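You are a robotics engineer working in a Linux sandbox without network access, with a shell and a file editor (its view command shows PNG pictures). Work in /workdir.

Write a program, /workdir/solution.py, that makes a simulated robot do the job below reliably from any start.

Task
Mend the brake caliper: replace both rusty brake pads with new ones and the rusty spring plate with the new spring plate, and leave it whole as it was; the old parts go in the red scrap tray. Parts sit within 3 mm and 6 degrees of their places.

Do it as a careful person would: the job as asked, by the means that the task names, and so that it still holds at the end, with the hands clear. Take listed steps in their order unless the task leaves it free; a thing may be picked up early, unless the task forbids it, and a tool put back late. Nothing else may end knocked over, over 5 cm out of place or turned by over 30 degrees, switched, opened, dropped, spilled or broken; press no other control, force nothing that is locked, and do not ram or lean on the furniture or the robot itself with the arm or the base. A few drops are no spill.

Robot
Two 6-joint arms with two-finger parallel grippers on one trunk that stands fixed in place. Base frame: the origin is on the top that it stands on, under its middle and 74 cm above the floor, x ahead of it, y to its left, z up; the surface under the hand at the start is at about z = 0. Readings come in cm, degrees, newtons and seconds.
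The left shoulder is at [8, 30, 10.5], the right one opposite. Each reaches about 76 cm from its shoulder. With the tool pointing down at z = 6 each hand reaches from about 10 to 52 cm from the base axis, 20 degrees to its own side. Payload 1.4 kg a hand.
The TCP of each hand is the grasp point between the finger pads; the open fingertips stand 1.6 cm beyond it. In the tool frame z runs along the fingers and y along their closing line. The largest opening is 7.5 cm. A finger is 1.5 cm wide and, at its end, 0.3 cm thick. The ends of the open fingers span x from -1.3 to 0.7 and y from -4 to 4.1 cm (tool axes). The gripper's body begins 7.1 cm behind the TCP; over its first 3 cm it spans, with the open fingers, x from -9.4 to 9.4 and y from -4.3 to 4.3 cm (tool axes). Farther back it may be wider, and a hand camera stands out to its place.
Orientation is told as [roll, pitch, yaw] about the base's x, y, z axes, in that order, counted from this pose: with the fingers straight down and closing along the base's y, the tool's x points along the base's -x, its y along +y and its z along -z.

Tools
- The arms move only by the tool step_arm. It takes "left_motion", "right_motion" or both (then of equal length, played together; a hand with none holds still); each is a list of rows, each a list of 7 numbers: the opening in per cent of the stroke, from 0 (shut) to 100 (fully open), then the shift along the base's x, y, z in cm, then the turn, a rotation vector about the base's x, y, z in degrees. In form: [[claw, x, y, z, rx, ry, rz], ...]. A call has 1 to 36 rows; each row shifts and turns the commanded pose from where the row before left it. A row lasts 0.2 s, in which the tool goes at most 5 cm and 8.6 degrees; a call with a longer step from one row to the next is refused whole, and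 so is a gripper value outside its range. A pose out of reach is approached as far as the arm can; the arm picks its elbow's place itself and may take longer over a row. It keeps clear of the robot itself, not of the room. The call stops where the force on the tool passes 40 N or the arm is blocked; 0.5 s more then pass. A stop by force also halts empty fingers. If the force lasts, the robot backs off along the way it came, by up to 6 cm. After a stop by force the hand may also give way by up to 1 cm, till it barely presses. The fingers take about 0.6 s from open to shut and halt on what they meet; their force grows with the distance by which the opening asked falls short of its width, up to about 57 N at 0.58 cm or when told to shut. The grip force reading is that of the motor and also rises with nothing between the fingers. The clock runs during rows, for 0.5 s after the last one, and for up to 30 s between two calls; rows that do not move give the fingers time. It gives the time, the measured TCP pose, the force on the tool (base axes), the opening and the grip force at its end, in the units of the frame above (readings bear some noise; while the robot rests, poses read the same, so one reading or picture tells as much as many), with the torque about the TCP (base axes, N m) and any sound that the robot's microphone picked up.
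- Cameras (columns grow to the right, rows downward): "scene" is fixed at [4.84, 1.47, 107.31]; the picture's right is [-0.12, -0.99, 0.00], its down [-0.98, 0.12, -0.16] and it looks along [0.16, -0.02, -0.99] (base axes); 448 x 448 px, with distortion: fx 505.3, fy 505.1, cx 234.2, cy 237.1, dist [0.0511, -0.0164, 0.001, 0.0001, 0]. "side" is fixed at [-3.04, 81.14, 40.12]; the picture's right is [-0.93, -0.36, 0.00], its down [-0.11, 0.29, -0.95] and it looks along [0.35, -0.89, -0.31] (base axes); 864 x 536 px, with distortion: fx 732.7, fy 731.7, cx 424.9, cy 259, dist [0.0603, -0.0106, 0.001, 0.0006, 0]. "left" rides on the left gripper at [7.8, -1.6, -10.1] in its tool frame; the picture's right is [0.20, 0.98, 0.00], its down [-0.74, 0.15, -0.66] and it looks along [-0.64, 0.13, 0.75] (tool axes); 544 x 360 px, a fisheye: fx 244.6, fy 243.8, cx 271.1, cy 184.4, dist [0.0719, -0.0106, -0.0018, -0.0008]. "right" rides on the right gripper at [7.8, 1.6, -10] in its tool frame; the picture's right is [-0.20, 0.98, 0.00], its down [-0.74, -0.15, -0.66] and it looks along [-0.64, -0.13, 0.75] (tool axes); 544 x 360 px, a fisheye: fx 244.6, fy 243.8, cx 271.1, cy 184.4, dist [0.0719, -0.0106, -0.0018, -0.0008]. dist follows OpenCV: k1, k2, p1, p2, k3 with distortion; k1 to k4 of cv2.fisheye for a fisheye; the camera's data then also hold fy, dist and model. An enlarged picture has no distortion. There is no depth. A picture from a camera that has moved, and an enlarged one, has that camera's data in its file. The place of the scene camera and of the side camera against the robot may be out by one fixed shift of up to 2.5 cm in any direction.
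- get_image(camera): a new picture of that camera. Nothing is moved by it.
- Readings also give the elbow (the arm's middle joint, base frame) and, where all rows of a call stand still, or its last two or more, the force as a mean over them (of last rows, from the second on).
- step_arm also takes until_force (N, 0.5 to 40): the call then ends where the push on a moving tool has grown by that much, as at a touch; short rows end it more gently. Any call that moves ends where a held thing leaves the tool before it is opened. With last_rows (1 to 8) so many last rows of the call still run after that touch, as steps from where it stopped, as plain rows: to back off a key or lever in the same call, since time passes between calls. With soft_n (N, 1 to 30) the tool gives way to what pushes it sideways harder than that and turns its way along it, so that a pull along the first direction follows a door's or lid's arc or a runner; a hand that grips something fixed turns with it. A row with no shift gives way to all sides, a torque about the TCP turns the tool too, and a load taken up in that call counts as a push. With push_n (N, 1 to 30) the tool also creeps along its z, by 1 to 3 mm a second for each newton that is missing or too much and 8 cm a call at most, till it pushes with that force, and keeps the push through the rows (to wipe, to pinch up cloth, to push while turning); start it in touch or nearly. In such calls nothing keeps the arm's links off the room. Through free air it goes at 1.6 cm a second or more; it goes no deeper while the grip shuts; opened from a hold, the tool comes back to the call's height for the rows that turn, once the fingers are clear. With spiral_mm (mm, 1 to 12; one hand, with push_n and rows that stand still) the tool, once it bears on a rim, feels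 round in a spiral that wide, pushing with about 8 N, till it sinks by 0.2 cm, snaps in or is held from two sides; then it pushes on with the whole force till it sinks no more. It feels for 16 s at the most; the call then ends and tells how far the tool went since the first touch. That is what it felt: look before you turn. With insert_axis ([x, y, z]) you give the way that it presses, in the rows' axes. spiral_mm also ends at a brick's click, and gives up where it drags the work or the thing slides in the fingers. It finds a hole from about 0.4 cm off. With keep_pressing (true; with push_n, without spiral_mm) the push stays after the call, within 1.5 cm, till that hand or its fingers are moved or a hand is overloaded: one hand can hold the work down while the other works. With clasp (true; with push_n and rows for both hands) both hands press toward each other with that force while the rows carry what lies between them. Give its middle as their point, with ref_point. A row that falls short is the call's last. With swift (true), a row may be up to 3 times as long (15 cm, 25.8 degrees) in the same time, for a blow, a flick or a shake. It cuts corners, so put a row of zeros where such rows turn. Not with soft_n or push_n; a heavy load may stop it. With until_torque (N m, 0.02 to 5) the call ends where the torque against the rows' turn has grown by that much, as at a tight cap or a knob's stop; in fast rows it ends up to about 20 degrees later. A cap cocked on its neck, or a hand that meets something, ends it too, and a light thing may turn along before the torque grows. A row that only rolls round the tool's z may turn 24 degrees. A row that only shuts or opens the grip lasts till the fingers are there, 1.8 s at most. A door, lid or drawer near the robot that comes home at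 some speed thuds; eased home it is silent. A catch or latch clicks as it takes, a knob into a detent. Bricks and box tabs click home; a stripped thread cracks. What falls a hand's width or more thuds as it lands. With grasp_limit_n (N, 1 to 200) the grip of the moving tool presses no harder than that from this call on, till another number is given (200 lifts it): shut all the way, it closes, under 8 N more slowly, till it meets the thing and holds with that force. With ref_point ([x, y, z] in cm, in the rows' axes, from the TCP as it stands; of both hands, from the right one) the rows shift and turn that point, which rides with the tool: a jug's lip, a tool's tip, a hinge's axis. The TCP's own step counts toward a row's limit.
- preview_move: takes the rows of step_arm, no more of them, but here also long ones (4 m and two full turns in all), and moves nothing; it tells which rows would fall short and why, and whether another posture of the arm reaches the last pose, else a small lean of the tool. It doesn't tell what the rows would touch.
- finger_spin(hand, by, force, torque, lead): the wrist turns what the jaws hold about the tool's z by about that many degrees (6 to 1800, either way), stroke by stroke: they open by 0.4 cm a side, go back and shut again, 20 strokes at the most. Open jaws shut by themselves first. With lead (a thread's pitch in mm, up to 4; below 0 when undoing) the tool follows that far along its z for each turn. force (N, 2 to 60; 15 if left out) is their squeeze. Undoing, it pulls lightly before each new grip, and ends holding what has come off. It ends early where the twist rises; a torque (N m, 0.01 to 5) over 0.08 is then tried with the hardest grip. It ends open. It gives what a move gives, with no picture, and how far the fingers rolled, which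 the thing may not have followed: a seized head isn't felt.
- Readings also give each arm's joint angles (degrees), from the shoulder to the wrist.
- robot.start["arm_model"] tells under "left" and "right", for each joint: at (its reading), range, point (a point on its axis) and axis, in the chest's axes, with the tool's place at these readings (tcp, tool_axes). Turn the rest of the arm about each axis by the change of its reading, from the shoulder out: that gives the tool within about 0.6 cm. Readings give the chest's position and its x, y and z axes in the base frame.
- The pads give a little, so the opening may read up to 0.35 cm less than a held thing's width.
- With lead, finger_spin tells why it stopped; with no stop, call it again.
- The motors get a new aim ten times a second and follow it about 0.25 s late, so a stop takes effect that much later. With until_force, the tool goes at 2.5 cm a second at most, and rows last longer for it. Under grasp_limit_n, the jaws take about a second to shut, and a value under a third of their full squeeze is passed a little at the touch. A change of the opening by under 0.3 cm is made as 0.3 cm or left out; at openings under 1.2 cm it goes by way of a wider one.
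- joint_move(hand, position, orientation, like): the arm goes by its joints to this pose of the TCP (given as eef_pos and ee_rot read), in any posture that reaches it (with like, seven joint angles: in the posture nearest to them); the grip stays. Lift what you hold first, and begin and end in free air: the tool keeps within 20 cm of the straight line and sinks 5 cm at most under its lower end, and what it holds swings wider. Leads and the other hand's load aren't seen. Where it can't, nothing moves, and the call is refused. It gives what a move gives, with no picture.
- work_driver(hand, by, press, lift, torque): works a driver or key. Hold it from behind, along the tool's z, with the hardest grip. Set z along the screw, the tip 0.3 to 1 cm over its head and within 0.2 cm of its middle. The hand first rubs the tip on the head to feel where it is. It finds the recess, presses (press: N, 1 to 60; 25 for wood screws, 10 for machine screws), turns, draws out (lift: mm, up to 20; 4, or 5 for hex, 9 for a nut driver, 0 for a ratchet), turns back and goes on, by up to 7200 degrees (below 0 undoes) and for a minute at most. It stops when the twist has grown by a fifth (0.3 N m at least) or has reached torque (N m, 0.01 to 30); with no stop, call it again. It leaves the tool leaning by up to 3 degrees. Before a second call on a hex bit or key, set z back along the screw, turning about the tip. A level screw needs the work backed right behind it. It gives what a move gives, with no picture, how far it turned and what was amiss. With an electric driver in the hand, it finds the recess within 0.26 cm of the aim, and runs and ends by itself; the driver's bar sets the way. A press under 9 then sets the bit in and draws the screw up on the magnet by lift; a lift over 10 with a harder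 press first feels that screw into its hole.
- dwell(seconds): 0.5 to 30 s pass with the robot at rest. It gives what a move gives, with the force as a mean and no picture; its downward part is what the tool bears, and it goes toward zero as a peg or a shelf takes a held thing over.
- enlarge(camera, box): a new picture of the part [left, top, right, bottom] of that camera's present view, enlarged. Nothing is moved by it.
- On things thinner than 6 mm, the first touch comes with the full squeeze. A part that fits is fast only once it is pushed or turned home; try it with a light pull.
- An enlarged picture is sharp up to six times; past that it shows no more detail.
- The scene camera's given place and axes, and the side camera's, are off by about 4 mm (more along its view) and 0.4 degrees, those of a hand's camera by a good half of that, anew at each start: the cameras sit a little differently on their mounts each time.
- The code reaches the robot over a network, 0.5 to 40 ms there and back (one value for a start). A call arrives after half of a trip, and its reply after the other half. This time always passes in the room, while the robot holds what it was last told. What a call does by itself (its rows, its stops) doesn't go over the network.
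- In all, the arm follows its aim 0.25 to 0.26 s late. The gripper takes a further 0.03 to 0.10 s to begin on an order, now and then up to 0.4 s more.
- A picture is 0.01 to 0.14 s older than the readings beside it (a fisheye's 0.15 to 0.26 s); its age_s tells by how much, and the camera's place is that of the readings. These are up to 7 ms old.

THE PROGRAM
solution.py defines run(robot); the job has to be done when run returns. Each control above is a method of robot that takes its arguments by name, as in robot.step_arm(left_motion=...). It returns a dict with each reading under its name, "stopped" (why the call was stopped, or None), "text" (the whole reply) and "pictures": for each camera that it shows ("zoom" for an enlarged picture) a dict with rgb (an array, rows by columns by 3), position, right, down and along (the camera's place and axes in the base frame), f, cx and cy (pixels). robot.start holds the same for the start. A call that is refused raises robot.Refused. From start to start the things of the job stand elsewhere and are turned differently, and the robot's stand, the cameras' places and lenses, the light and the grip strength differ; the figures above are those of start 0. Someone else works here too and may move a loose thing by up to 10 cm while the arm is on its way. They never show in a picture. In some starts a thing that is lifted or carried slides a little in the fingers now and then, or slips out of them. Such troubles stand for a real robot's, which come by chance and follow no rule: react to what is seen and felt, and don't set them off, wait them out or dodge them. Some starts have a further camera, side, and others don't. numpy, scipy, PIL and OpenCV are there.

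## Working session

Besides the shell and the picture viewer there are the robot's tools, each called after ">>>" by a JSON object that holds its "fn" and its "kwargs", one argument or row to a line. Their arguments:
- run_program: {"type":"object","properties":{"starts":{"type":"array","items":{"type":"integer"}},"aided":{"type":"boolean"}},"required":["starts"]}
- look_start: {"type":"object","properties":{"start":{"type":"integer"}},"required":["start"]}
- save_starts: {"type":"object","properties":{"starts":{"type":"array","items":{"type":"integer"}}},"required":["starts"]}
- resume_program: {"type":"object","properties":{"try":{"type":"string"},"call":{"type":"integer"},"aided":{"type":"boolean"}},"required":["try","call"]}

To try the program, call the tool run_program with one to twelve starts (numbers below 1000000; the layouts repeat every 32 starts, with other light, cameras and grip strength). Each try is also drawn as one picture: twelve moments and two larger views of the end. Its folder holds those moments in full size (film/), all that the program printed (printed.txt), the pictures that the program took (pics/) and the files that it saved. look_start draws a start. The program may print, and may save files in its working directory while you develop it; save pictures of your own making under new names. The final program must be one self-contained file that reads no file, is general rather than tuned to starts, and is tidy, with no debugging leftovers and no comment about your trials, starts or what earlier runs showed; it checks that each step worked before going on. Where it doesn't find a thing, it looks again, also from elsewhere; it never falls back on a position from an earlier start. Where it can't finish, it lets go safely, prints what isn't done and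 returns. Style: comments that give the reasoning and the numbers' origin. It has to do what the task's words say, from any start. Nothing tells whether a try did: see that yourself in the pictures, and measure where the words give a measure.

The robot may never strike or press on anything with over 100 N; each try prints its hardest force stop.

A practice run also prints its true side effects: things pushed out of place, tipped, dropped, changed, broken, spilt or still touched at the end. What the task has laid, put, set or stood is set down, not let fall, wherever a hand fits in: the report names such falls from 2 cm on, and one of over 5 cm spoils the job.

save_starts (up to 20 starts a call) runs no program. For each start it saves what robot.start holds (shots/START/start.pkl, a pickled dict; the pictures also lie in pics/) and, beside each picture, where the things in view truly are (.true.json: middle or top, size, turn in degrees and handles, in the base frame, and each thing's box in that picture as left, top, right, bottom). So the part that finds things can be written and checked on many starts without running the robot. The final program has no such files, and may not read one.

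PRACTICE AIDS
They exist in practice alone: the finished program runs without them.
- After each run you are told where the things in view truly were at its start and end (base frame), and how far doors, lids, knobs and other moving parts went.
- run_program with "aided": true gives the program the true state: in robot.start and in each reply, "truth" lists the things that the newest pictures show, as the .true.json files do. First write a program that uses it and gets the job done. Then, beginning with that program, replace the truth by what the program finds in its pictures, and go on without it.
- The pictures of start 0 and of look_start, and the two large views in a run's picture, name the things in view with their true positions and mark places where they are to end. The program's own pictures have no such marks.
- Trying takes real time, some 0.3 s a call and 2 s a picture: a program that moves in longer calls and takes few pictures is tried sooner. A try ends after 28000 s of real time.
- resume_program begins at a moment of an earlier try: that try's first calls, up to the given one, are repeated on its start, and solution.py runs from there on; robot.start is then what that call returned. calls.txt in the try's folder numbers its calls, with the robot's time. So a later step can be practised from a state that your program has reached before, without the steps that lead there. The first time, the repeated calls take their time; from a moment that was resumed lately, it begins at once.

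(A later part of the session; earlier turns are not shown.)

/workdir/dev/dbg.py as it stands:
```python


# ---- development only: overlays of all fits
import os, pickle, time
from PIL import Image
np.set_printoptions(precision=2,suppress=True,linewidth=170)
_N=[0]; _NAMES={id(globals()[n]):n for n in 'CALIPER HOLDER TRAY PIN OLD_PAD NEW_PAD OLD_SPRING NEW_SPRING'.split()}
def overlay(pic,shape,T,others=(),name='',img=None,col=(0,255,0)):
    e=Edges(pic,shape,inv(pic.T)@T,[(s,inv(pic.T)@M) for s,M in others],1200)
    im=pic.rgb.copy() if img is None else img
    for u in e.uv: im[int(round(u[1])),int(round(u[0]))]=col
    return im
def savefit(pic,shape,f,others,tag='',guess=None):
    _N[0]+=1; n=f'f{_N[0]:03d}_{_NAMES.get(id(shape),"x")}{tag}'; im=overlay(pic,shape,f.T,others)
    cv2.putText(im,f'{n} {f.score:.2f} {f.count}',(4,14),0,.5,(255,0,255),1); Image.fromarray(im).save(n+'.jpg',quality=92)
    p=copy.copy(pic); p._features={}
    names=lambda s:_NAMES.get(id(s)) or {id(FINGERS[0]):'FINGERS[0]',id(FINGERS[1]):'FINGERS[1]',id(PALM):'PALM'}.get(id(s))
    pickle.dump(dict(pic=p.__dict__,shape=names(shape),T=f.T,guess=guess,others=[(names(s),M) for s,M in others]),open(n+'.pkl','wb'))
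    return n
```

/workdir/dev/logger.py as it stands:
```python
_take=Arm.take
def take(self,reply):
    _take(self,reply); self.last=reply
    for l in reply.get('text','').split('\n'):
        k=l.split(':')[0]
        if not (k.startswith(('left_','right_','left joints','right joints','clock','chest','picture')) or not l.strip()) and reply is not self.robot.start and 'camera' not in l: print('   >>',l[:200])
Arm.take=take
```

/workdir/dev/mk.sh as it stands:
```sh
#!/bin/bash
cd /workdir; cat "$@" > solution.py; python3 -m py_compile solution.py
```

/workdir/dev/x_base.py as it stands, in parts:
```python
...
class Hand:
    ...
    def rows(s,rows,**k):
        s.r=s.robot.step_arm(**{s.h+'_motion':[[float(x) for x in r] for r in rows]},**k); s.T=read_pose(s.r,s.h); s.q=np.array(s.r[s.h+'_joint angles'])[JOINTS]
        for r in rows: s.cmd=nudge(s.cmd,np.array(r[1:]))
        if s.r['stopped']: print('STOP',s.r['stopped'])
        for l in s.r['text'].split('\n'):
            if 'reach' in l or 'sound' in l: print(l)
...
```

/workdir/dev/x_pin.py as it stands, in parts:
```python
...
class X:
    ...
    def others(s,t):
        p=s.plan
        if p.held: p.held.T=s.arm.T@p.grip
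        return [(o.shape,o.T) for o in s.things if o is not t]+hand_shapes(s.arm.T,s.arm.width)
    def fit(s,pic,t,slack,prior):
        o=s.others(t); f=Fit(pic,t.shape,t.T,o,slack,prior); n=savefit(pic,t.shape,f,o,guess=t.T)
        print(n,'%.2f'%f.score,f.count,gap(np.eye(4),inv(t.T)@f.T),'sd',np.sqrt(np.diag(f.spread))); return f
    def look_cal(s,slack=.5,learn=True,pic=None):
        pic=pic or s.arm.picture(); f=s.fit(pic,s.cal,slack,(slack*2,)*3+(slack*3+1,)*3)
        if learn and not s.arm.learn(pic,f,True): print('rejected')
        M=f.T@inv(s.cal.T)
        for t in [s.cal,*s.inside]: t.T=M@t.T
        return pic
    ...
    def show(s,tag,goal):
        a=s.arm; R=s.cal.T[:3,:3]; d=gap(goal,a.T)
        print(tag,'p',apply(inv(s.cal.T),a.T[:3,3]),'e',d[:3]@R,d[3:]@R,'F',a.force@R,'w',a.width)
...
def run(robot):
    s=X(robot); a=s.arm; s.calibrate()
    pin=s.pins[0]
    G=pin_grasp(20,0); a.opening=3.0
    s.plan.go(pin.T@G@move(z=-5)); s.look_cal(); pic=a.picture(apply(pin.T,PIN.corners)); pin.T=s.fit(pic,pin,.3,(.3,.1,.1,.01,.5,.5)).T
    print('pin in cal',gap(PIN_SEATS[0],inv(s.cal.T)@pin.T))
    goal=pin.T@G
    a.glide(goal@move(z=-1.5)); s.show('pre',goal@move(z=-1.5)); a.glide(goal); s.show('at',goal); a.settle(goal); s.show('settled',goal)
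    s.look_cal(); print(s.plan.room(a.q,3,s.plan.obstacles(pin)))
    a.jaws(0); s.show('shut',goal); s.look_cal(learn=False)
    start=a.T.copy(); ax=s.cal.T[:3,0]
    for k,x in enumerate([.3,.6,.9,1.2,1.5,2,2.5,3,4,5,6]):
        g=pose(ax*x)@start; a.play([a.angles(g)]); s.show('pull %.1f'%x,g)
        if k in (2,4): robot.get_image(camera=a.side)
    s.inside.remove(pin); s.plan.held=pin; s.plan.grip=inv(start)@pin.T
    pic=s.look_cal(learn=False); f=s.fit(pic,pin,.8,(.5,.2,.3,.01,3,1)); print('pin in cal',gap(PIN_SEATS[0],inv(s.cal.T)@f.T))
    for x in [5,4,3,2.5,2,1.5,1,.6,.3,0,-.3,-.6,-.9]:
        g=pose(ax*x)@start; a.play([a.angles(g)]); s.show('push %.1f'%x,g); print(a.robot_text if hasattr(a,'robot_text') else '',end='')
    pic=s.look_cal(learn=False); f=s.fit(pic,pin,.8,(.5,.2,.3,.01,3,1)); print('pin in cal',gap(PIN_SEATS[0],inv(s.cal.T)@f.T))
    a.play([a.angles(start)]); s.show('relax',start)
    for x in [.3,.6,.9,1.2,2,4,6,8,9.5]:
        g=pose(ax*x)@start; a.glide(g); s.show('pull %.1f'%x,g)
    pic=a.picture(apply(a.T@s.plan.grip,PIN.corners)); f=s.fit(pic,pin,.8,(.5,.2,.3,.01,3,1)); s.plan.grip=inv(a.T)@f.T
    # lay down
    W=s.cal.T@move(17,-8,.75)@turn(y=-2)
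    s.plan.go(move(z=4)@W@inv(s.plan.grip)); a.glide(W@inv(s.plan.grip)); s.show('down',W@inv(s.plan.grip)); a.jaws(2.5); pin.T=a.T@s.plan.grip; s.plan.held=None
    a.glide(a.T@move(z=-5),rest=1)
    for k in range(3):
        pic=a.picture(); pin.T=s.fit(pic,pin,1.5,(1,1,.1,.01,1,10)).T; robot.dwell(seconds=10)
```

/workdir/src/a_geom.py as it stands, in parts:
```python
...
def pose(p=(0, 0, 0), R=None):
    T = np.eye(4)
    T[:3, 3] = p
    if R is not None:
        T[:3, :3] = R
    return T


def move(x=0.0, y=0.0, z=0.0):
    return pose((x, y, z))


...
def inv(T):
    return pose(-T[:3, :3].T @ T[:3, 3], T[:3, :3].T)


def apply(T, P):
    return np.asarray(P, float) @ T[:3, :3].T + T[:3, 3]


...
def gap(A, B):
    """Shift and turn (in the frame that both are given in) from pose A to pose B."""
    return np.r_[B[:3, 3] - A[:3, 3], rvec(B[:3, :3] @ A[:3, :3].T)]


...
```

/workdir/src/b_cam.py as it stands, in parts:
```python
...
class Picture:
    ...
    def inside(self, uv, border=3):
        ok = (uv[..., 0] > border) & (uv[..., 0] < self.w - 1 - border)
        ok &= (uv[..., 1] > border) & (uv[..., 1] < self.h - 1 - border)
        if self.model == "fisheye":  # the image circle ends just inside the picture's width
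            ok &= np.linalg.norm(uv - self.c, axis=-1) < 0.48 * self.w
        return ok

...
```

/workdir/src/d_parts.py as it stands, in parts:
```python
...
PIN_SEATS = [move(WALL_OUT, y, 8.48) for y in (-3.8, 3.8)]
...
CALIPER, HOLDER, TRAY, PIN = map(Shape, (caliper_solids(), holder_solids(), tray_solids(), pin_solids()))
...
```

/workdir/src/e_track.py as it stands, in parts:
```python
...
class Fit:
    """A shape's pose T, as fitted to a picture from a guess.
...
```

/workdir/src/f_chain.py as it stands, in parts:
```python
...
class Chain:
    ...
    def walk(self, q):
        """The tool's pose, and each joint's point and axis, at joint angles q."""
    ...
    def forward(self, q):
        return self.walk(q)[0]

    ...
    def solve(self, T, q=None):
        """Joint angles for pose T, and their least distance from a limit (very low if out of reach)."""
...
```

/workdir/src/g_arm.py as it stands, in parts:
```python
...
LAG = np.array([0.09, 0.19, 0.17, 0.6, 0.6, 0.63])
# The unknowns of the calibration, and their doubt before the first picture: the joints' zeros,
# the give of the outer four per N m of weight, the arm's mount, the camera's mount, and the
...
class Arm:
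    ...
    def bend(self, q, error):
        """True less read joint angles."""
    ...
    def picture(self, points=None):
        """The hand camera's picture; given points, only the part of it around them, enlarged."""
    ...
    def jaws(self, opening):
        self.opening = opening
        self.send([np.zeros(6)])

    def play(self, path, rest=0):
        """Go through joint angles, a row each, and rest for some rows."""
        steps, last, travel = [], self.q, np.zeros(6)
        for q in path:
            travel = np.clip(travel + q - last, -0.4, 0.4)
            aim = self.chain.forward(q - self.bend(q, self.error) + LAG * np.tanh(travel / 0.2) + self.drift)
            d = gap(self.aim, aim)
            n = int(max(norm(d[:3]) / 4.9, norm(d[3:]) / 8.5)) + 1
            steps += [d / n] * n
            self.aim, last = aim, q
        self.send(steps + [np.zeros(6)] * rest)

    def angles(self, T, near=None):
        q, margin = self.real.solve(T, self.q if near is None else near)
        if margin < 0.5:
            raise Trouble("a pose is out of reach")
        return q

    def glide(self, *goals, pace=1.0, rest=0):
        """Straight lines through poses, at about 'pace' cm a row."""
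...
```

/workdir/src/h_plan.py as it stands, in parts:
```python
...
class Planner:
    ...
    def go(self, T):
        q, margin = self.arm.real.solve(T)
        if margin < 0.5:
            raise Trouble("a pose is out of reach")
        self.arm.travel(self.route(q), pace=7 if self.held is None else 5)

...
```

>>> {"fn": "run_program", "kwargs": {
  "starts": [5],
  "aided": true
}}

```text
start 5: the program crashed; ended at 74 s after 70 calls; force stops 1, the hardest at 40 N; side effects: bp pin0 is still touched; picture: runs/013_start5/film.png
truly, at the start (base frame, cm): new blue brake pad middle [30.9, 22.7, 4.8], turned -92.0 degrees; new blue brake pad middle [31.0, 28.3, 4.8], turned 88.0 degrees; new spring plate middle [15.8, 7.2, 1.7], turned -12.0 degrees; pad pin middle [27.7, 6.1, 8.4], turned -90.0 degrees; pad pin middle [35.3, 6.1, 8.4], turned -90.0 degrees; rusty brake pad middle [31.5, 5.2, 7.2], turned -90.0 degrees; rusty brake pad middle [31.5, 8.8, 7.2], turned 90.0 degrees; rusty spring plate middle [31.5, 7.0, 8.9], turned -90.0 degrees; red scrap tray inside top [35.0, -24.5, 0.4], turned -90.0 degrees; red scrap tray middle [35.0, -24.5, 1.8], turned -90.0 degrees; pad holder middle [31.0, 25.5, 1.2], turned -92.0 degrees; caliper brush middle [62.9, -35.5, 1.9], turned -81.0 degrees; leaflet middle [59.7, 9.5, 13.3], turned -93.0 degrees; caliper cleaner aerosol middle [67.0, 62.0, 10.0], turned -82.0 degrees
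truly, at the end (base frame, cm): new blue brake pad middle [30.9, 22.7, 4.8], turned -92.0 degrees; new blue brake pad middle [31.0, 28.3, 4.8], turned 88.0 degrees; new spring plate middle [15.8, 7.2, 1.7], turned -12.0 degrees; pad pin middle [27.7, 3.9, 8.3], turned 10.0 degrees; pad pin middle [35.3, 6.1, 8.4], turned -90.0 degrees; rusty brake pad middle [31.5, 5.2, 7.2], turned -90.0 degrees; rusty brake pad middle [31.5, 8.8, 7.2], turned 90.0 degrees; rusty spring plate middle [31.5, 7.0, 8.9], turned -90.0 degrees; red scrap tray inside top [35.0, -24.5, 0.4], turned -90.0 degrees; red scrap tray middle [35.0, -24.5, 1.8], turned -90.0 degrees; caliper brush middle [62.9, -35.5, 1.9], turned -81.0 degrees; pad holder middle [31.0, 25.5, 1.2], turned -92.0 degrees; leaflet middle [59.7, 9.5, 13.3], turned -93.0 degrees
.29] w 1.16
pull 0.6 p [ 5.48 -4.04  9.16] e [-0.34 -0.16 -0.2 ] [-0.31  1.24 -0.07] F [-7.84 -2.46 -0.09] w 1.16
pull 0.9 p [ 5.5  -4.06  9.19] e [-0.62 -0.18 -0.17] [-0.23  1.35 -0.03] F [-9.66 -3.33 -0.08] w 1.16
pull 1.2 p [ 5.54 -4.06  9.17] e [-0.88 -0.18 -0.19] [-0.27  2.06  0.07] F [-11.24  -2.61   0.82] w 1.16
pull 2.0 p [ 5.63 -4.07  9.17] e [-1.6  -0.19 -0.19] [-0.19  3.68  0.14] F [-8.57  1.44  3.32] w 1.16
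pull 4.0 p [ 5.85 -4.14  9.22] e [-3.37 -0.25 -0.14] [0.52 8.18 0.23] F [-17.41  -0.71   4.24] w 1.16
pull 6.0 p [ 6.05 -4.16  9.24] e [-5.18 -0.27 -0.12] [ 0.39 12.21  0.25] F [-21.79  -0.03   5.05] w 1.16
pull 8.0 p [ 6.88 -4.15  9.32] e [-6.34 -0.26 -0.04] [ 0.75 15.6   0.57] F [-22.63  -1.61   0.85] w 1.13
pull 9.5 p [ 8.21 -4.17  9.3 ] e [-6.51 -0.28 -0.06] [ 1.31 16.19  0.68] F [-22.63  -1.41   0.15] w 1.16
f019_PIN 0.46 305 [ 0.19  0.04 -0.28  0.   -5.68  1.42] sd [0.13 0.02 0.11 0.01 1.16 0.21]
   >> stops so far: 1, the hardest at 40 N
   >> stopped in row 6 (left hand): the force on the tool passed its limit at 40 N (the readings are from after the stop); the commanded pose is now the measured one
Traceback (most recent call last):
  File "solution.py", line 975, in run
    s.plan.go(move(z=4)@W@inv(s.plan.grip)); a.glide(W@inv(s.plan.grip)); s.show('down',W@inv(s.plan.grip)); a.jaws(2.5); pin.T=a.T@s.plan.grip; s.plan.held=None
    ~~~~~~~~~^^^^^^^^^^^^^^^^^^^^^^^^^^^^^^
  File "solution.py", line 872, in go
    self.arm.travel(self.route(q), pace=7 if self.held is None else 5)
    ~~~~~~~~~~~~~~~^^^^^^^^^^^^^^^^^^^^^^^^^^^^^^^^^^^^^^^^^^^^^^^^^^^
  File "solution.py", line 734, in travel
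    self.play(np.stack([np.interp(at / at[-1] * length[-1], length, c) for c in corners.T], 1), rest=1)
    ~~~~~~~~~^^^^^^^^^^^^^^^^^^^^^^^^^^^^^^^^^^^^^^^^^^^^^^^^^^^^^^^^^^^^^^^^^^^^^^^^^^^^^^^^^^^^^^^^^^
  File "solution.py", line 709, in play
    self.send(steps + [np.zeros(6)] * rest)
    ~~~~~~~~~^^^^^^^^^^^^^^^^^^^^^^^^^^^^^^
  File "solution.py", line 693, in send
    raise Trouble(f"the move was stopped: {reply['stopped']}")
<run_path>.Trouble: the move was stopped: stopped in row 6 (left hand): the force on the tool passed its limit at 40 N (the readings are from after the stop); the commanded pose is now the measured one
```

```bash
cd /workdir; cat $(ls -d runs/* | tail -1)/printed.txt | cut -c1-220
```

```text
f001_CALIPER 0.48 712 [-0.46  0.11  0.06 -0.22  0.07  3.23] sd [0.05 0.06 0.08 0.34 0.36 0.26]
f002_CALIPER 0.46 706 [ 0.33  0.14  0.46  0.77 -1.2  -0.52] sd [0.06 0.05 0.07 0.29 0.39 0.25]
f003_CALIPER 0.52 678 [-0.09 -0.02 -0.12 -0.25  0.09  0.1 ] sd [0.04 0.06 0.06 0.44 0.39 0.32]
f004_CALIPER 0.46 553 [-0.13 -0.18 -0.07 -0.42  0.11 -0.08] sd [0.07 0.04 0.05 0.26 0.45 0.34]
f005_CALIPER 0.51 590 [ 0.04  0.06 -0.01  0.39 -0.38  0.73] sd [0.04 0.07 0.05 0.32 0.26 0.28]
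f006_CALIPER 0.50 735 [-0.09 -0.03 -0.   -0.21  0.38 -0.5 ] sd [0.03 0.04 0.06 0.28 0.27 0.21]
f007_CALIPER 0.47 674 [-0.11  0.15 -0.1   0.62  0.25 -0.66] sd [0.04 0.05 0.07 0.32 0.35 0.25]
f008_CALIPER 0.49 642 [-0.08 -0.12 -0.02 -0.57 -0.    0.26] sd [0.04 0.05 0.05 0.28 0.28 0.21]
f009_CALIPER 0.46 640 [ 0.25  0.05 -0.01  0.36 -0.6   0.65] sd [0.04 0.06 0.05 0.27 0.25 0.24]
f010_CALIPER 0.50 699 [ 0.08  0.19  0.03  0.46 -0.55 -0.54] sd [0.05 0.04 0.05 0.29 0.37 0.28]
[ -1.37   0.26   1.16  -0.31  -2.05  -3.38  -0.02   0.12   0.5    0.56   0.    -0.01  -0.18   0.26  -0.84   0.15  -0.12   0.09   0.07   0.06  -0.07   0.01  31.39   7.32
 -89.27] [1.35 0.36 0.85 0.39 0.08 0.38 0.1  0.15 0.24 0.27 0.69 0.69 0.22 0.27 0.26 0.49 0.07 0.09 0.08 0.13 0.16 0.18 0.89 0.94 1.45] [[ 0.01  1.    0.   31.39]
 [-1.    0.01  0.    7.32]
 [ 0.    0.    1.    0.  ]
 [ 0.    0.    0.    1.  ]]
f011_CALIPER 0.51 547 [ 0.02 -0.09  0.01 -0.41  0.29  0.14] sd [0.06 0.04 0.03 0.26 0.38 0.21]
f012_PIN 0.56 182 [-0.2  -0.01 -0.02 -0.    0.04 -0.11] sd [0.11 0.02 0.09 0.01 0.49 0.18]
pin in cal [-0.2  -0.01 -0.02 -0.    0.04 -0.11]
pre p [ 4.39 -3.8  10.75] e [-0.01  0.01 -0.06] [ 0.17 -0.18  0.27] F [-3.21 -0.95  1.11] w 3.02
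at p [ 4.86 -3.96  9.42] e [-0.05 -0.15  0.02] [-0.22  0.12  0.14] F [-0.58  0.71  2.7 ] w 3.02
settled p [ 4.88 -3.73  9.4 ] e [-0.03  0.08 -0.  ] [-0.02 -0.17  0.1 ] F [-3.35 -3.15 -0.49] w 3.02
f013_CALIPER 0.54 440 [-0.11 -0.06 -0.09 -0.15  0.08 -0.06] sd [0.04 0.03 0.02 0.2  0.28 0.17]
0.1221290682044458
shut p [ 4.96 -3.76  9.45] e [-0.06 -0.01 -0.01] [-0.06 -0.21 -0.11] F [3.44 2.44 4.3 ] w 1.13
f014_CALIPER 0.53 467 [-0.01 -0.01  0.03 -0.07 -0.04  0.09] sd [0.04 0.03 0.02 0.19 0.28 0.17]
pull 0.3 p [ 5.08 -3.89  9.37] e [-0.23 -0.12 -0.06] [ 0.02  0.35 -0.17] F [-5.84 -2.51 -0.4 ] w 1.13
pull 0.6 p [ 5.15 -3.89  9.37] e [-0.46 -0.13 -0.06] [-0.41  1.23  0.  ] F [-8.26 -3.68 -0.7 ] w 1.13
pull 0.9 p [ 5.2  -3.93  9.35] e [-0.71 -0.16 -0.07] [-0.16  1.66  0.1 ] F [-9.84 -2.35 -0.59] w 1.13
pull 1.2 p [ 5.23 -3.95  9.34] e [-0.98 -0.18 -0.08] [-0.2   2.26  0.11] F [-11.15  -3.04   0.21] w 1.13
pull 1.5 p [ 5.27 -3.97  9.35] e [-1.24 -0.2  -0.08] [-0.05  2.98  0.17] F [-12.44  -2.52   0.12] w 1.13
pull 2.0 p [ 5.33 -4.    9.32] e [-1.68 -0.23 -0.11] [-0.02  3.99  0.21] F [-12.82  -1.92   2.22] w 1.16
pull 2.5 p [ 5.4  -3.98  9.31] e [-2.12 -0.22 -0.11] [0.08 5.32 0.28] F [-15.01  -1.29   3.73] w 1.16
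pull 3.0 p [ 5.43 -4.    9.31] e [-2.58 -0.23 -0.12] [0.24 5.93 0.34] F [-15.51  -1.09   5.13] w 1.16
pull 4.0 p [ 5.55 -4.05  9.3 ] e [-3.46 -0.28 -0.13] [0.59 8.09 0.48] F [-17.79  -0.06   5.24] w 1.16
pull 5.0 p [ 5.69 -4.05  9.32] e [-4.32 -0.29 -0.11] [ 0.44 10.3   0.58] F [-18.39  -0.66   7.34] w 1.16
pull 6.0 p [ 5.8  -4.09  9.32] e [-5.21 -0.32 -0.1 ] [ 0.5  12.53  0.63] F [-21.68   0.7    4.95] w 1.16
f015_CALIPER 0.45 450 [ 0.55 -0.32 -0.07 -0.4  -0.25 -0.22] sd [0.05 0.03 0.03 0.22 0.33 0.2 ]
f016_PIN 0.62 107 [-0.11 -0.09  0.05 -0.   -0.81  1.04] sd [0.34 0.05 0.19 0.01 2.32 0.58]
pin in cal [-0.16 -0.12  0.27  0.99 12.    1.86]
push 5.0 p [ 5.17 -3.73  9.38] e [-4.35 -0.25 -0.05] [ 0.73 11.04  1.04] F [-3.49  4.44  9.07] w 1.16
push 4.0 p [ 5.06 -3.68  9.34] e [-3.45 -0.2  -0.1 ] [0.48 8.69 1.04] F [-2.58  4.21 10.57] w 1.16
push 3.0 p [ 4.96 -3.69  9.29] e [-2.56 -0.2  -0.15] [0.57 6.27 0.69] F [-0.7   3.91  8.75] w 1.16
push 2.5 p [ 4.91 -3.64  9.3 ] e [-2.11 -0.15 -0.14] [0.06 5.12 0.71] F [0.3  4.51 7.35] w 1.16
push 2.0 p [ 4.88 -3.64  9.3 ] e [-1.64 -0.15 -0.15] [0.31 4.33 0.76] F [0.99 4.11 6.84] w 1.13
push 1.5 p [ 4.83 -3.61  9.28] e [-1.19 -0.12 -0.16] [0.02 3.09 0.43] F [2.07 3.01 5.72] w 1.13
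push 1.0 p [ 4.77 -3.62  9.27] e [-0.74 -0.12 -0.18] [0.01 1.98 0.28] F [3.38 3.39 6.52] w 1.16
push 0.6 p [ 4.67 -3.52  9.34] e [-0.45 -0.03 -0.11] [-0.03  1.16  0.24] F [4.07 3.81 4.02] w 1.16
push 0.3 p [ 4.63 -3.51  9.39] e [-0.19 -0.02 -0.06] [0.09 0.66 0.07] F [5.05 3.32 2.5 ] w 1.16
push 0.0 p [ 4.58 -3.48  9.39] e [ 0.06  0.01 -0.06] [ 0.05 -0.15  0.02] F [7.05 2.69 2.98] w 1.16
push -0.3 p [ 4.54 -3.49  9.42] e [ 0.32  0.01 -0.04] [ 0.25 -0.44 -0.02] F [9.54 4.   0.08] w 1.16
push -0.6 p [ 4.46 -3.47  9.4 ] e [ 0.54  0.03 -0.05] [ 0.12 -1.26  0.  ] F [ 8.55  5.31 -0.5 ] w 1.16
push -0.9 p [ 4.38 -3.42  9.38] e [ 0.77  0.08 -0.08] [ 0.06 -1.78 -0.04] F [12.24  3.37 -0.04] w 1.16
f017_CALIPER 0.51 462 [-0.77  0.44  0.15  0.56  0.25  0.36] sd [0.04 0.03 0.02 0.18 0.27 0.18]
f018_PIN 0.55 66 [-0.13  0.01  0.13 -0.    1.54  0.09] sd [0.36 0.06 0.2  0.01 2.42 0.74]
pin in cal [-0.22 -0.02 -0.03 -0.17 -0.25 -0.17]
relax p [ 5.32 -3.93  9.2 ] e [ 0.09 -0.06 -0.16] [-0.21 -0.58 -0.28] F [-5.66 -3.5   0.01] w 1.16
pull 0.3 p [ 5.42 -4.    9.19] e [-0.11 -0.13 -0.17] [-0.25  0.13 -0.27] F [-7.07 -4.08 -1.29] w 1.16
pull 0.6 p [ 5.48 -4.04  9.16] e [-0.34 -0.16 -0.2 ] [-0.31  1.24 -0.07] F [-7.84 -2.46 -0.09] w 1.16
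pull 0.9 p [ 5.5  -4.06  9.19] e [-0.62 -0.18 -0.17] [-0.23  1.35 -0.03] F [-9.66 -3.33 -0.08] w 1.16
pull 1.2 p [ 5.54 -4.06  9.17] e [-0.88 -0.18 -0.19] [-0.27  2.06  0.07] F [-11.24  -2.61   0.82] w 1.16
pull 2.0 p [ 5.63 -4.07  9.17] e [-1.6  -0.19 -0.19] [-0.19  3.68  0.14] F [-8.57  1.44  3.32] w 1.16
pull 4.0 p [ 5.85 -4.14  9.22] e [-3.37 -0.25 -0.14] [0.52 8.18 0.23] F [-17.41  -0.71   4.24] w 1.16
pull 6.0 p [ 6.05 -4.16  9.24] e [-5.18 -0.27 -0.12] [ 0.39 12.21  0.25] F [-21.79  -0.03   5.05] w 1.16
pull 8.0 p [ 6.88 -4.15  9.32] e [-6.34 -0.26 -0.04] [ 0.75 15.6   0.57] F [-22.63  -1.61   0.85] w 1.13
pull 9.5 p [ 8.21 -4.17  9.3 ] e [-6.51 -0.28 -0.06] [ 1.31 16.19  0.68] F [-22.63  -1.41   0.15] w 1.16
f019_PIN 0.46 305 [ 0.19  0.04 -0.28  0.   -5.68  1.42] sd [0.13 0.02 0.11 0.01 1.16 0.21]
   >> stops so far: 1, the hardest at 40 N
   >> stopped in row 6 (left hand): the force on the tool passed its limit at 40 N (the readings are from after the stop); the commanded pose is now the measured one
Traceback (most recent call last):
  File "solution.py", line 975, in run
    s.plan.go(move(z=4)@W@inv(s.plan.grip)); a.glide(W@inv(s.plan.grip)); s.show('down',W@inv(s.plan.grip)); a.jaws(2.5); pin.T=a.T@s.plan.grip; s.plan.held=None
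    ~~~~~~~~~^^^^^^^^^^^^^^^^^^^^^^^^^^^^^^
  File "solution.py", line 872, in go
    self.arm.travel(self.route(q), pace=7 if self.held is None else 5)
    ~~~~~~~~~~~~~~~^^^^^^^^^^^^^^^^^^^^^^^^^^^^^^^^^^^^^^^^^^^^^^^^^^^
  File "solution.py", line 734, in travel
    self.play(np.stack([np.interp(at / at[-1] * length[-1], length, c) for c in corners.T], 1), rest=1)
    ~~~~~~~~~^^^^^^^^^^^^^^^^^^^^^^^^^^^^^^^^^^^^^^^^^^^^^^^^^^^^^^^^^^^^^^^^^^^^^^^^^^^^^^^^^^^^^^^^^^
  File "solution.py", line 709, in play
    self.send(steps + [np.zeros(6)] * rest)
    ~~~~~~~~~^^^^^^^^^^^^^^^^^^^^^^^^^^^^^^
  File "solution.py", line 693, in send
    raise Trouble(f"the move was stopped: {reply['stopped']}")
<run_path>.Trouble: the move was stopped: stopped in row 6 (left hand): the force on the tool passed its limit at 40 N (the readings are from after the stop); the commanded pose is now the measured one
```

```bash
cd /workdir
python3 - <<'E'
s=open('src/g_arm.py').read()
s=s.replace('''# The unknowns of the calibration''','''STIFFNESS = np.radians([80, 80, 80, 10, 10, 10])  # N m per degree
# The unknowns of the calibration''')
s=s.replace('''    def play(self, path, rest=0):
        """Go through joint angles, a row each, and rest for some rows."""
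''','''    def torques(self, q, force, point):
        T, points, axes = self.real.walk(q)
        return np.cross(axes, apply(T, point) - points) @ force / 100

    def play(self, path, rest=0, force=np.zeros(3), point=np.zeros(3)):
        """Go through joint angles, a row each, and rest for some rows."""
''')
s=s.replace('''            aim = self.chain.forward(q - self.bend(q, self.error) + LAG * np.tanh(travel / 0.2) + self.drift)
''','''            lead = LAG * np.tanh(travel / 0.2) + self.drift + self.torques(q, force, point) / STIFFNESS
            aim = self.chain.forward(q - self.bend(q, self.error) + lead)
''')
open('src/g_arm.py','w').write(s)
s=open('dev/x_pin.py').read()
s=s[:s.index("    start=a.T.copy(); ax=")]
s+='''    start=a.T.copy(); ax=s.cal.T[:3,0]; C=s.cal.T.copy(); LOG=[]; pt=np.array([0,0,1.0]); pin0=pin.T.copy()
    s.inside.remove(pin)
    def step(x,F):
        g=pose(ax*x)@start; a.play([a.angles(g)],force=ax*F,point=pt,rest=1); r=a.last
        pic=a.picture(); f=Fit(pic,CALIPER,C,s.others(s.cal),1.0,(2,2,2,3,3,3)); true=C@inv(f.T)@a.T
        d=gap(start,true); R=C[:3,:3]; e=gap(start,a.T); prog=(apply(true,pt)-apply(start,pt))@R
        pin.T=pose(ax*prog[0])@pin0
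        LOG.append(dict(reading=a.reading,cmd=a.chain.solve(a.aim,a.reading)[0],q=a.q,true=a.real.solve(true,a.q)[0],F=r[a.side+'_ft_force'],M=r[a.side+'_moment']))
        print('x %.1f F %.1f'%(x,F),'true',prog,d[3:]@R,'read',e[:3]@R,e[3:]@R,'F',a.force@R,'%.2f'%f.score,a.width)
        pickle.dump((a.real,a.chain,LOG),open('log.pkl','wb')) if 0 else pickle.dump(LOG,open('log.pkl','wb'))
        return prog[0]
    def drive(x,to,sg):
        F=0
        for k in range(45):
            aim=x+sg*0.5; new=step(aim,sg*F)
            if sg*(new-x)<0.15: F+=2
            else: F=max(0,F+2.4*sg*(aim-new))
            x=new
            if sg*(x-to)>0 or F>27: break
        return x
    x=drive(0,6.0,1); step(x,0)
    x=drive(x,-0.5,-1); step(x,0)
    a.jaws(3); a.glide(a.T@move(z=-4),rest=1); pic=s.look_cal(); pin.T=s.fit(pic,pin,.8,(1,.1,.1,.01,1,1)).T; print('pin in cal',gap(PIN_SEATS[0],inv(s.cal.T)@pin.T))
'''
open('dev/x_pin.py','w').write(s)
E
dev/mk.sh src/*.py dev/dbg.py dev/logger.py dev/x_pin.py
```

```text
(no output)
```

>>> {"fn": "run_program", "kwargs": {
  "starts": [5],
  "aided": true
}}

```text
start 5: the program crashed; ended at 43 s after 29 calls; force stops 1, the hardest at 42 N; side effects: none; picture: runs/014_start5/film.png
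truly, at the start (base frame, cm): new blue brake pad middle [30.9, 22.7, 4.8], turned -92.0 degrees; new blue brake pad middle [31.0, 28.3, 4.8], turned 88.0 degrees; new spring plate middle [15.8, 7.2, 1.7], turned -12.0 degrees; pad pin middle [27.7, 6.1, 8.4], turned -90.0 degrees; pad pin middle [35.3, 6.1, 8.4], turned -90.0 degrees; rusty brake pad middle [31.5, 5.2, 7.2], turned -90.0 degrees; rusty brake pad middle [31.5, 8.8, 7.2], turned 90.0 degrees; rusty spring plate middle [31.5, 7.0, 8.9], turned -90.0 degrees; red scrap tray inside top [35.0, -24.5, 0.4], turned -90.0 degrees; red scrap tray middle [35.0, -24.5, 1.8], turned -90.0 degrees; pad holder middle [31.0, 25.5, 1.2], turned -92.0 degrees; caliper brush middle [62.9, -35.5, 1.9], turned -81.0 degrees; leaflet middle [59.7, 9.5, 13.3], turned -93.0 degrees; caliper cleaner aerosol middle [67.0, 62.0, 10.0], turned -82.0 degrees
truly, at the end (base frame, cm): new blue brake pad middle [30.9, 22.7, 4.8], turned -92.0 degrees; new blue brake pad middle [31.0, 28.3, 4.8], turned 88.0 degrees; new spring plate middle [15.8, 7.2, 1.7], turned -12.0 degrees; pad pin middle [27.7, 6.1, 8.4], turned -90.0 degrees; pad pin middle [35.3, 6.1, 8.4], turned -90.0 degrees; rusty brake pad middle [31.5, 5.2, 7.2], turned -90.0 degrees; rusty brake pad middle [31.5, 8.8, 7.2], turned 90.0 degrees; rusty spring plate middle [31.5, 7.0, 8.9], turned -90.0 degrees; red scrap tray inside top [35.0, -24.5, 0.4], turned -90.0 degrees; red scrap tray middle [35.0, -24.5, 1.8], turned -90.0 degrees; pad holder middle [31.0, 25.5, 1.2], turned -92.0 degrees; caliper brush middle [62.9, -35.5, 1.9], turned -81.0 degrees; leaflet middle [59.7, 9.5, 13.3], turned -93.0 degrees
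6]
f008_CALIPER 0.49 644 [-0.1  -0.05 -0.06 -0.36  0.17  0.06] sd [0.04 0.05 0.05 0.28 0.28 0.21]
f009_CALIPER 0.46 636 [ 0.2  -0.02 -0.04  0.12 -0.6   0.63] sd [0.04 0.06 0.05 0.27 0.25 0.24]
f010_CALIPER 0.51 706 [ 0.09  0.28  0.09  0.74 -0.52 -0.42] sd [0.05 0.05 0.05 0.3  0.37 0.29]
[ -1.44   0.19   1.05  -0.32  -2.12  -3.36  -0.02   0.15   0.45   0.61   0.    -0.01  -0.23   0.39  -0.76   0.15  -0.11   0.07   0.09   0.1   -0.06   0.01  31.47   7.28
 -89.23] [1.34 0.36 0.85 0.39 0.08 0.38 0.1  0.15 0.24 0.27 0.69 0.69 0.21 0.27 0.26 0.49 0.07 0.09 0.08 0.13 0.16 0.18 0.89 0.93 1.44] [[ 0.01  1.    0.   31.47]
 [-1.    0.01  0.    7.28]
 [ 0.    0.    1.    0.  ]
 [ 0.    0.    0.    1.  ]]
f011_CALIPER 0.52 554 [ 0.   -0.07 -0.05 -0.47  0.28  0.09] sd [0.06 0.04 0.03 0.26 0.37 0.2 ]
f012_PIN 0.54 177 [-0.21 -0.02 -0.02 -0.    0.06 -0.14] sd [0.11 0.02 0.09 0.01 0.49 0.19]
pin in cal [-0.21 -0.02 -0.02 -0.    0.06 -0.14]
pre p [ 4.04 -3.93 11.  ] e [-0.35 -0.11  0.19] [-0.26  0.49 -0.04] F [-1.9   3.04 11.11] w 3.02
at p [ 3.95 -4.13 10.34] e [-0.95 -0.31  0.94] [-0.41  1.3   0.23] F [-5.76  2.23 28.82] w 3.02
   >> stops so far: 1, the hardest at 42 N
   >> stopped in row 2 (left hand): the force on the tool passed its limit at 42 N (the readings are from after the stop); the commanded pose is now the measured one
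Traceback (most recent call last):
  File "solution.py", line 963, in run
    a.glide(goal@move(z=-1.5)); s.show('pre',goal@move(z=-1.5)); a.glide(goal); s.show('at',goal); a.settle(goal); s.show('settled',goal)
                                                                                                   ~~~~~~~~^^^^^^
  File "solution.py", line 749, in settle
    self.glide(goal)
    ~~~~~~~~~~^^^^^^
  File "solution.py", line 732, in glide
    self.play(path[1:], rest)
    ~~~~~~~~~^^^^^^^^^^^^^^^^
  File "solution.py", line 715, in play
    self.send(steps + [np.zeros(6)] * rest)
    ~~~~~~~~~^^^^^^^^^^^^^^^^^^^^^^^^^^^^^^
  File "solution.py", line 694, in send
    raise Trouble(f"the move was stopped: {reply['stopped']}")
<run_path>.Trouble: the move was stopped: stopped in row 2 (left hand): the force on the tool passed its limit at 42 N (the readings are from after the stop); the commanded pose is now the measured one
```

```bash
cd /workdir; tail -n +17 $(ls -d runs/* | tail -1)/printed.txt | cut -c1-200
```

```text
f012_PIN 0.54 177 [-0.21 -0.02 -0.02 -0.    0.06 -0.14] sd [0.11 0.02 0.09 0.01 0.49 0.19]
pin in cal [-0.21 -0.02 -0.02 -0.    0.06 -0.14]
pre p [ 4.04 -3.93 11.  ] e [-0.35 -0.11  0.19] [-0.26  0.49 -0.04] F [-1.9   3.04 11.11] w 3.02
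at p [ 3.95 -4.13 10.34] e [-0.95 -0.31  0.94] [-0.41  1.3   0.23] F [-5.76  2.23 28.82] w 3.02
   >> stops so far: 1, the hardest at 42 N
   >> stopped in row 2 (left hand): the force on the tool passed its limit at 42 N (the readings are from after the stop); the commanded pose is now the measured one
Traceback (most recent call last):
  File "solution.py", line 963, in run
    a.glide(goal@move(z=-1.5)); s.show('pre',goal@move(z=-1.5)); a.glide(goal); s.show('at',goal); a.settle(goal); s.show('settled',goal)
                                                                                                   ~~~~~~~~^^^^^^
  File "solution.py", line 749, in settle
    self.glide(goal)
    ~~~~~~~~~~^^^^^^
  File "solution.py", line 732, in glide
    self.play(path[1:], rest)
    ~~~~~~~~~^^^^^^^^^^^^^^^^
  File "solution.py", line 715, in play
    self.send(steps + [np.zeros(6)] * rest)
    ~~~~~~~~~^^^^^^^^^^^^^^^^^^^^^^^^^^^^^^
  File "solution.py", line 694, in send
    raise Trouble(f"the move was stopped: {reply['stopped']}")
<run_path>.Trouble: the move was stopped: stopped in row 2 (left hand): the force on the tool passed its limit at 42 N (the readings are from after the stop); the commanded pose is now the measured on
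```

```bash
cd /workdir && python3 - <<'E'
s=open('dev/x_pin.py').read()
s=s.replace("s.plan.go(pin.T@G@move(z=-5))","s.plan.go(pin.T@move(.5,0,5)@G)").replace("pin.T=s.fit(pic,pin,.3,(.3,.1,.1,.01,.5,.5)).T","s.fit(pic,pin,.3,(.3,.1,.1,.01,.5,.5)).T")
s=s.replace("a.glide(goal@move(z=-1.5)); s.show('pre',goal@move(z=-1.5));","a.glide(pin.T@move(.2,0,1.8)@G); s.show('pre',pin.T@move(.2,0,1.8)@G);")
s=s.replace("a.glide(a.T@move(z=-4),rest=1)","a.glide(pose(ax*.5+(0,0,4))@a.T,rest=1)")
open('dev/x_pin.py','w').write(s)
E
dev/mk.sh src/*.py dev/dbg.py dev/logger.py dev/x_pin.py
```

```text
(no output)
```

>>> {"fn": "run_program", "kwargs": {
  "starts": [5],
  "aided": true
}}

```text
start 5: the program crashed; ended at 79 s after 100 calls; force stops 0; side effects: bp pin0 is still touched; picture: runs/015_start5/film.png
truly, at the start (base frame, cm): new blue brake pad middle [30.9, 22.7, 4.8], turned -92.0 degrees; new blue brake pad middle [31.0, 28.3, 4.8], turned 88.0 degrees; new spring plate middle [15.8, 7.2, 1.7], turned -12.0 degrees; pad pin middle [27.7, 6.1, 8.4], turned -90.0 degrees; pad pin middle [35.3, 6.1, 8.4], turned -90.0 degrees; rusty brake pad middle [31.5, 5.2, 7.2], turned -90.0 degrees; rusty brake pad middle [31.5, 8.8, 7.2], turned 90.0 degrees; rusty spring plate middle [31.5, 7.0, 8.9], turned -90.0 degrees; red scrap tray inside top [35.0, -24.5, 0.4], turned -90.0 degrees; red scrap tray middle [35.0, -24.5, 1.8], turned -90.0 degrees; pad holder middle [31.0, 25.5, 1.2], turned -92.0 degrees; caliper brush middle [62.9, -35.5, 1.9], turned -81.0 degrees; leaflet middle [59.7, 9.5, 13.3], turned -93.0 degrees; caliper cleaner aerosol middle [67.0, 62.0, 10.0], turned -82.0 degrees
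truly, at the end (base frame, cm): new blue brake pad middle [30.9, 22.7, 4.8], turned -92.0 degrees; new blue brake pad middle [31.0, 28.3, 4.8], turned 88.0 degrees; new spring plate middle [15.8, 7.2, 1.7], turned -12.0 degrees; pad pin middle [27.7, -2.3, 7.6], turned 28.0 degrees; pad pin middle [35.3, 6.1, 8.4], turned -90.0 degrees; rusty brake pad middle [31.5, 5.2, 7.2], turned -90.0 degrees; rusty brake pad middle [31.5, 8.8, 7.2], turned 90.0 degrees; rusty spring plate middle [31.5, 7.0, 8.9], turned -90.0 degrees; red scrap tray inside top [35.0, -24.5, 0.4], turned -90.0 degrees; red scrap tray middle [35.0, -24.5, 1.8], turned -90.0 degrees; caliper brush middle [62.9, -35.5, 1.9], turned -81.0 degrees; pad holder middle [31.0, 25.5, 1.2], turned -92.0 degrees; leaflet middle [59.7, 9.5, 13.3], turned -93.0 degrees
 F [8.61 4.48 1.72] 0.43 1.13
x 9.3 F 0.0 true [ 8.86 -0.5   0.22] [-0.61  1.4  -0.52] read [ 9.03  0.14 -0.1 ] [-0.14  0.16  0.13] F [8.11 5.18 1.33] 0.42 1.13
x 8.4 F 0.0 true [ 8.66 -0.55  0.27] [-0.36  0.53 -0.25] read [ 8.67  0.07 -0.04] [-0.06 -0.78  0.03] F [9.21 3.78 1.82] 0.41 1.13
x 8.2 F -0.7 true [ 8.64 -0.57  0.37] [-0.56 -0.13 -0.31] read [ 8.56  0.11 -0.  ] [-0.04 -1.08  0.07] F [10.8   2.88  1.62] 0.44 1.13
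x 8.1 F -2.7 true [ 8.62 -0.62  0.41] [-0.17 -0.47 -0.5 ] read [ 8.39  0.08 -0.02] [-0.01 -0.96  0.11] F [11.7   3.37  2.72] 0.43 1.13
x 8.1 F -4.7 true [ 8.6  -0.67  0.5 ] [-0.47 -0.4  -0.44] read [ 8.32  0.11 -0.12] [-0.17 -0.8   0.21] F [ 9.9  -2.42  1.39] 0.42 1.13
x 8.1 F -6.7 true [ 8.62 -0.51  0.2 ] [-0.92 -0.9  -0.23] read [ 8.22  0.22 -0.33] [-0.55 -1.06  0.36] F [18.    0.67  1.6 ] 0.42 1.13
x 8.1 F -8.7 true [ 8.64 -0.43  0.19] [-0.97 -0.77  0.2 ] read [ 8.15  0.29 -0.36] [-0.71 -0.82  0.69] F [ 7.09 -6.39 -3.23] 0.40 1.13
x 8.1 F -10.7 true [ 8.57 -0.55  0.27] [-1.24 -0.95  0.1 ] read [ 8.05  0.34 -0.37] [-0.94 -0.89  0.89] F [14.19 -5.31 -1.73] 0.43 1.13
x 8.1 F -12.7 true [ 8.65 -0.4   0.08] [-1.03 -0.83  0.71] read [ 8.    0.41 -0.49] [-0.96 -0.78  1.12] F [13.09 -6.8  -4.13] 0.40 1.13
x 8.2 F -14.7 true [ 8.61 -0.23 -0.12] [-1.33 -1.17  0.67] read [ 7.88  0.53 -0.67] [-0.98 -0.78  1.4 ] F [26.5  -0.84  0.2 ] 0.42 1.13
   >> stops so far: 1
   >> stopped in row 2 (left hand): the arm was blocked; the commanded pose is now the measured one
Traceback (most recent call last):
  File "solution.py", line 987, in run
    x=drive(x,-0.5,-1); step(x,0)
  File "solution.py", line 980, in drive
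    aim=x+sg*0.5; new=step(aim,sg*F)
                      ~~~~^^^^^^^^^^
  File "solution.py", line 969, in step
    g=pose(ax*x)@start; a.play([a.angles(g)],force=ax*F,point=pt,rest=1); r=a.last
                        ~~~~~~^^^^^^^^^^^^^^^^^^^^^^^^^^^^^^^^^^^^^^^^^^
  File "solution.py", line 715, in play
    self.send(steps + [np.zeros(6)] * rest)
    ~~~~~~~~~^^^^^^^^^^^^^^^^^^^^^^^^^^^^^^
  File "solution.py", line 694, in send
    raise Trouble(f"the move was stopped: {reply['stopped']}")
<run_path>.Trouble: the move was stopped: stopped in row 2 (left hand): the arm was blocked; the commanded pose is now the measured one
```

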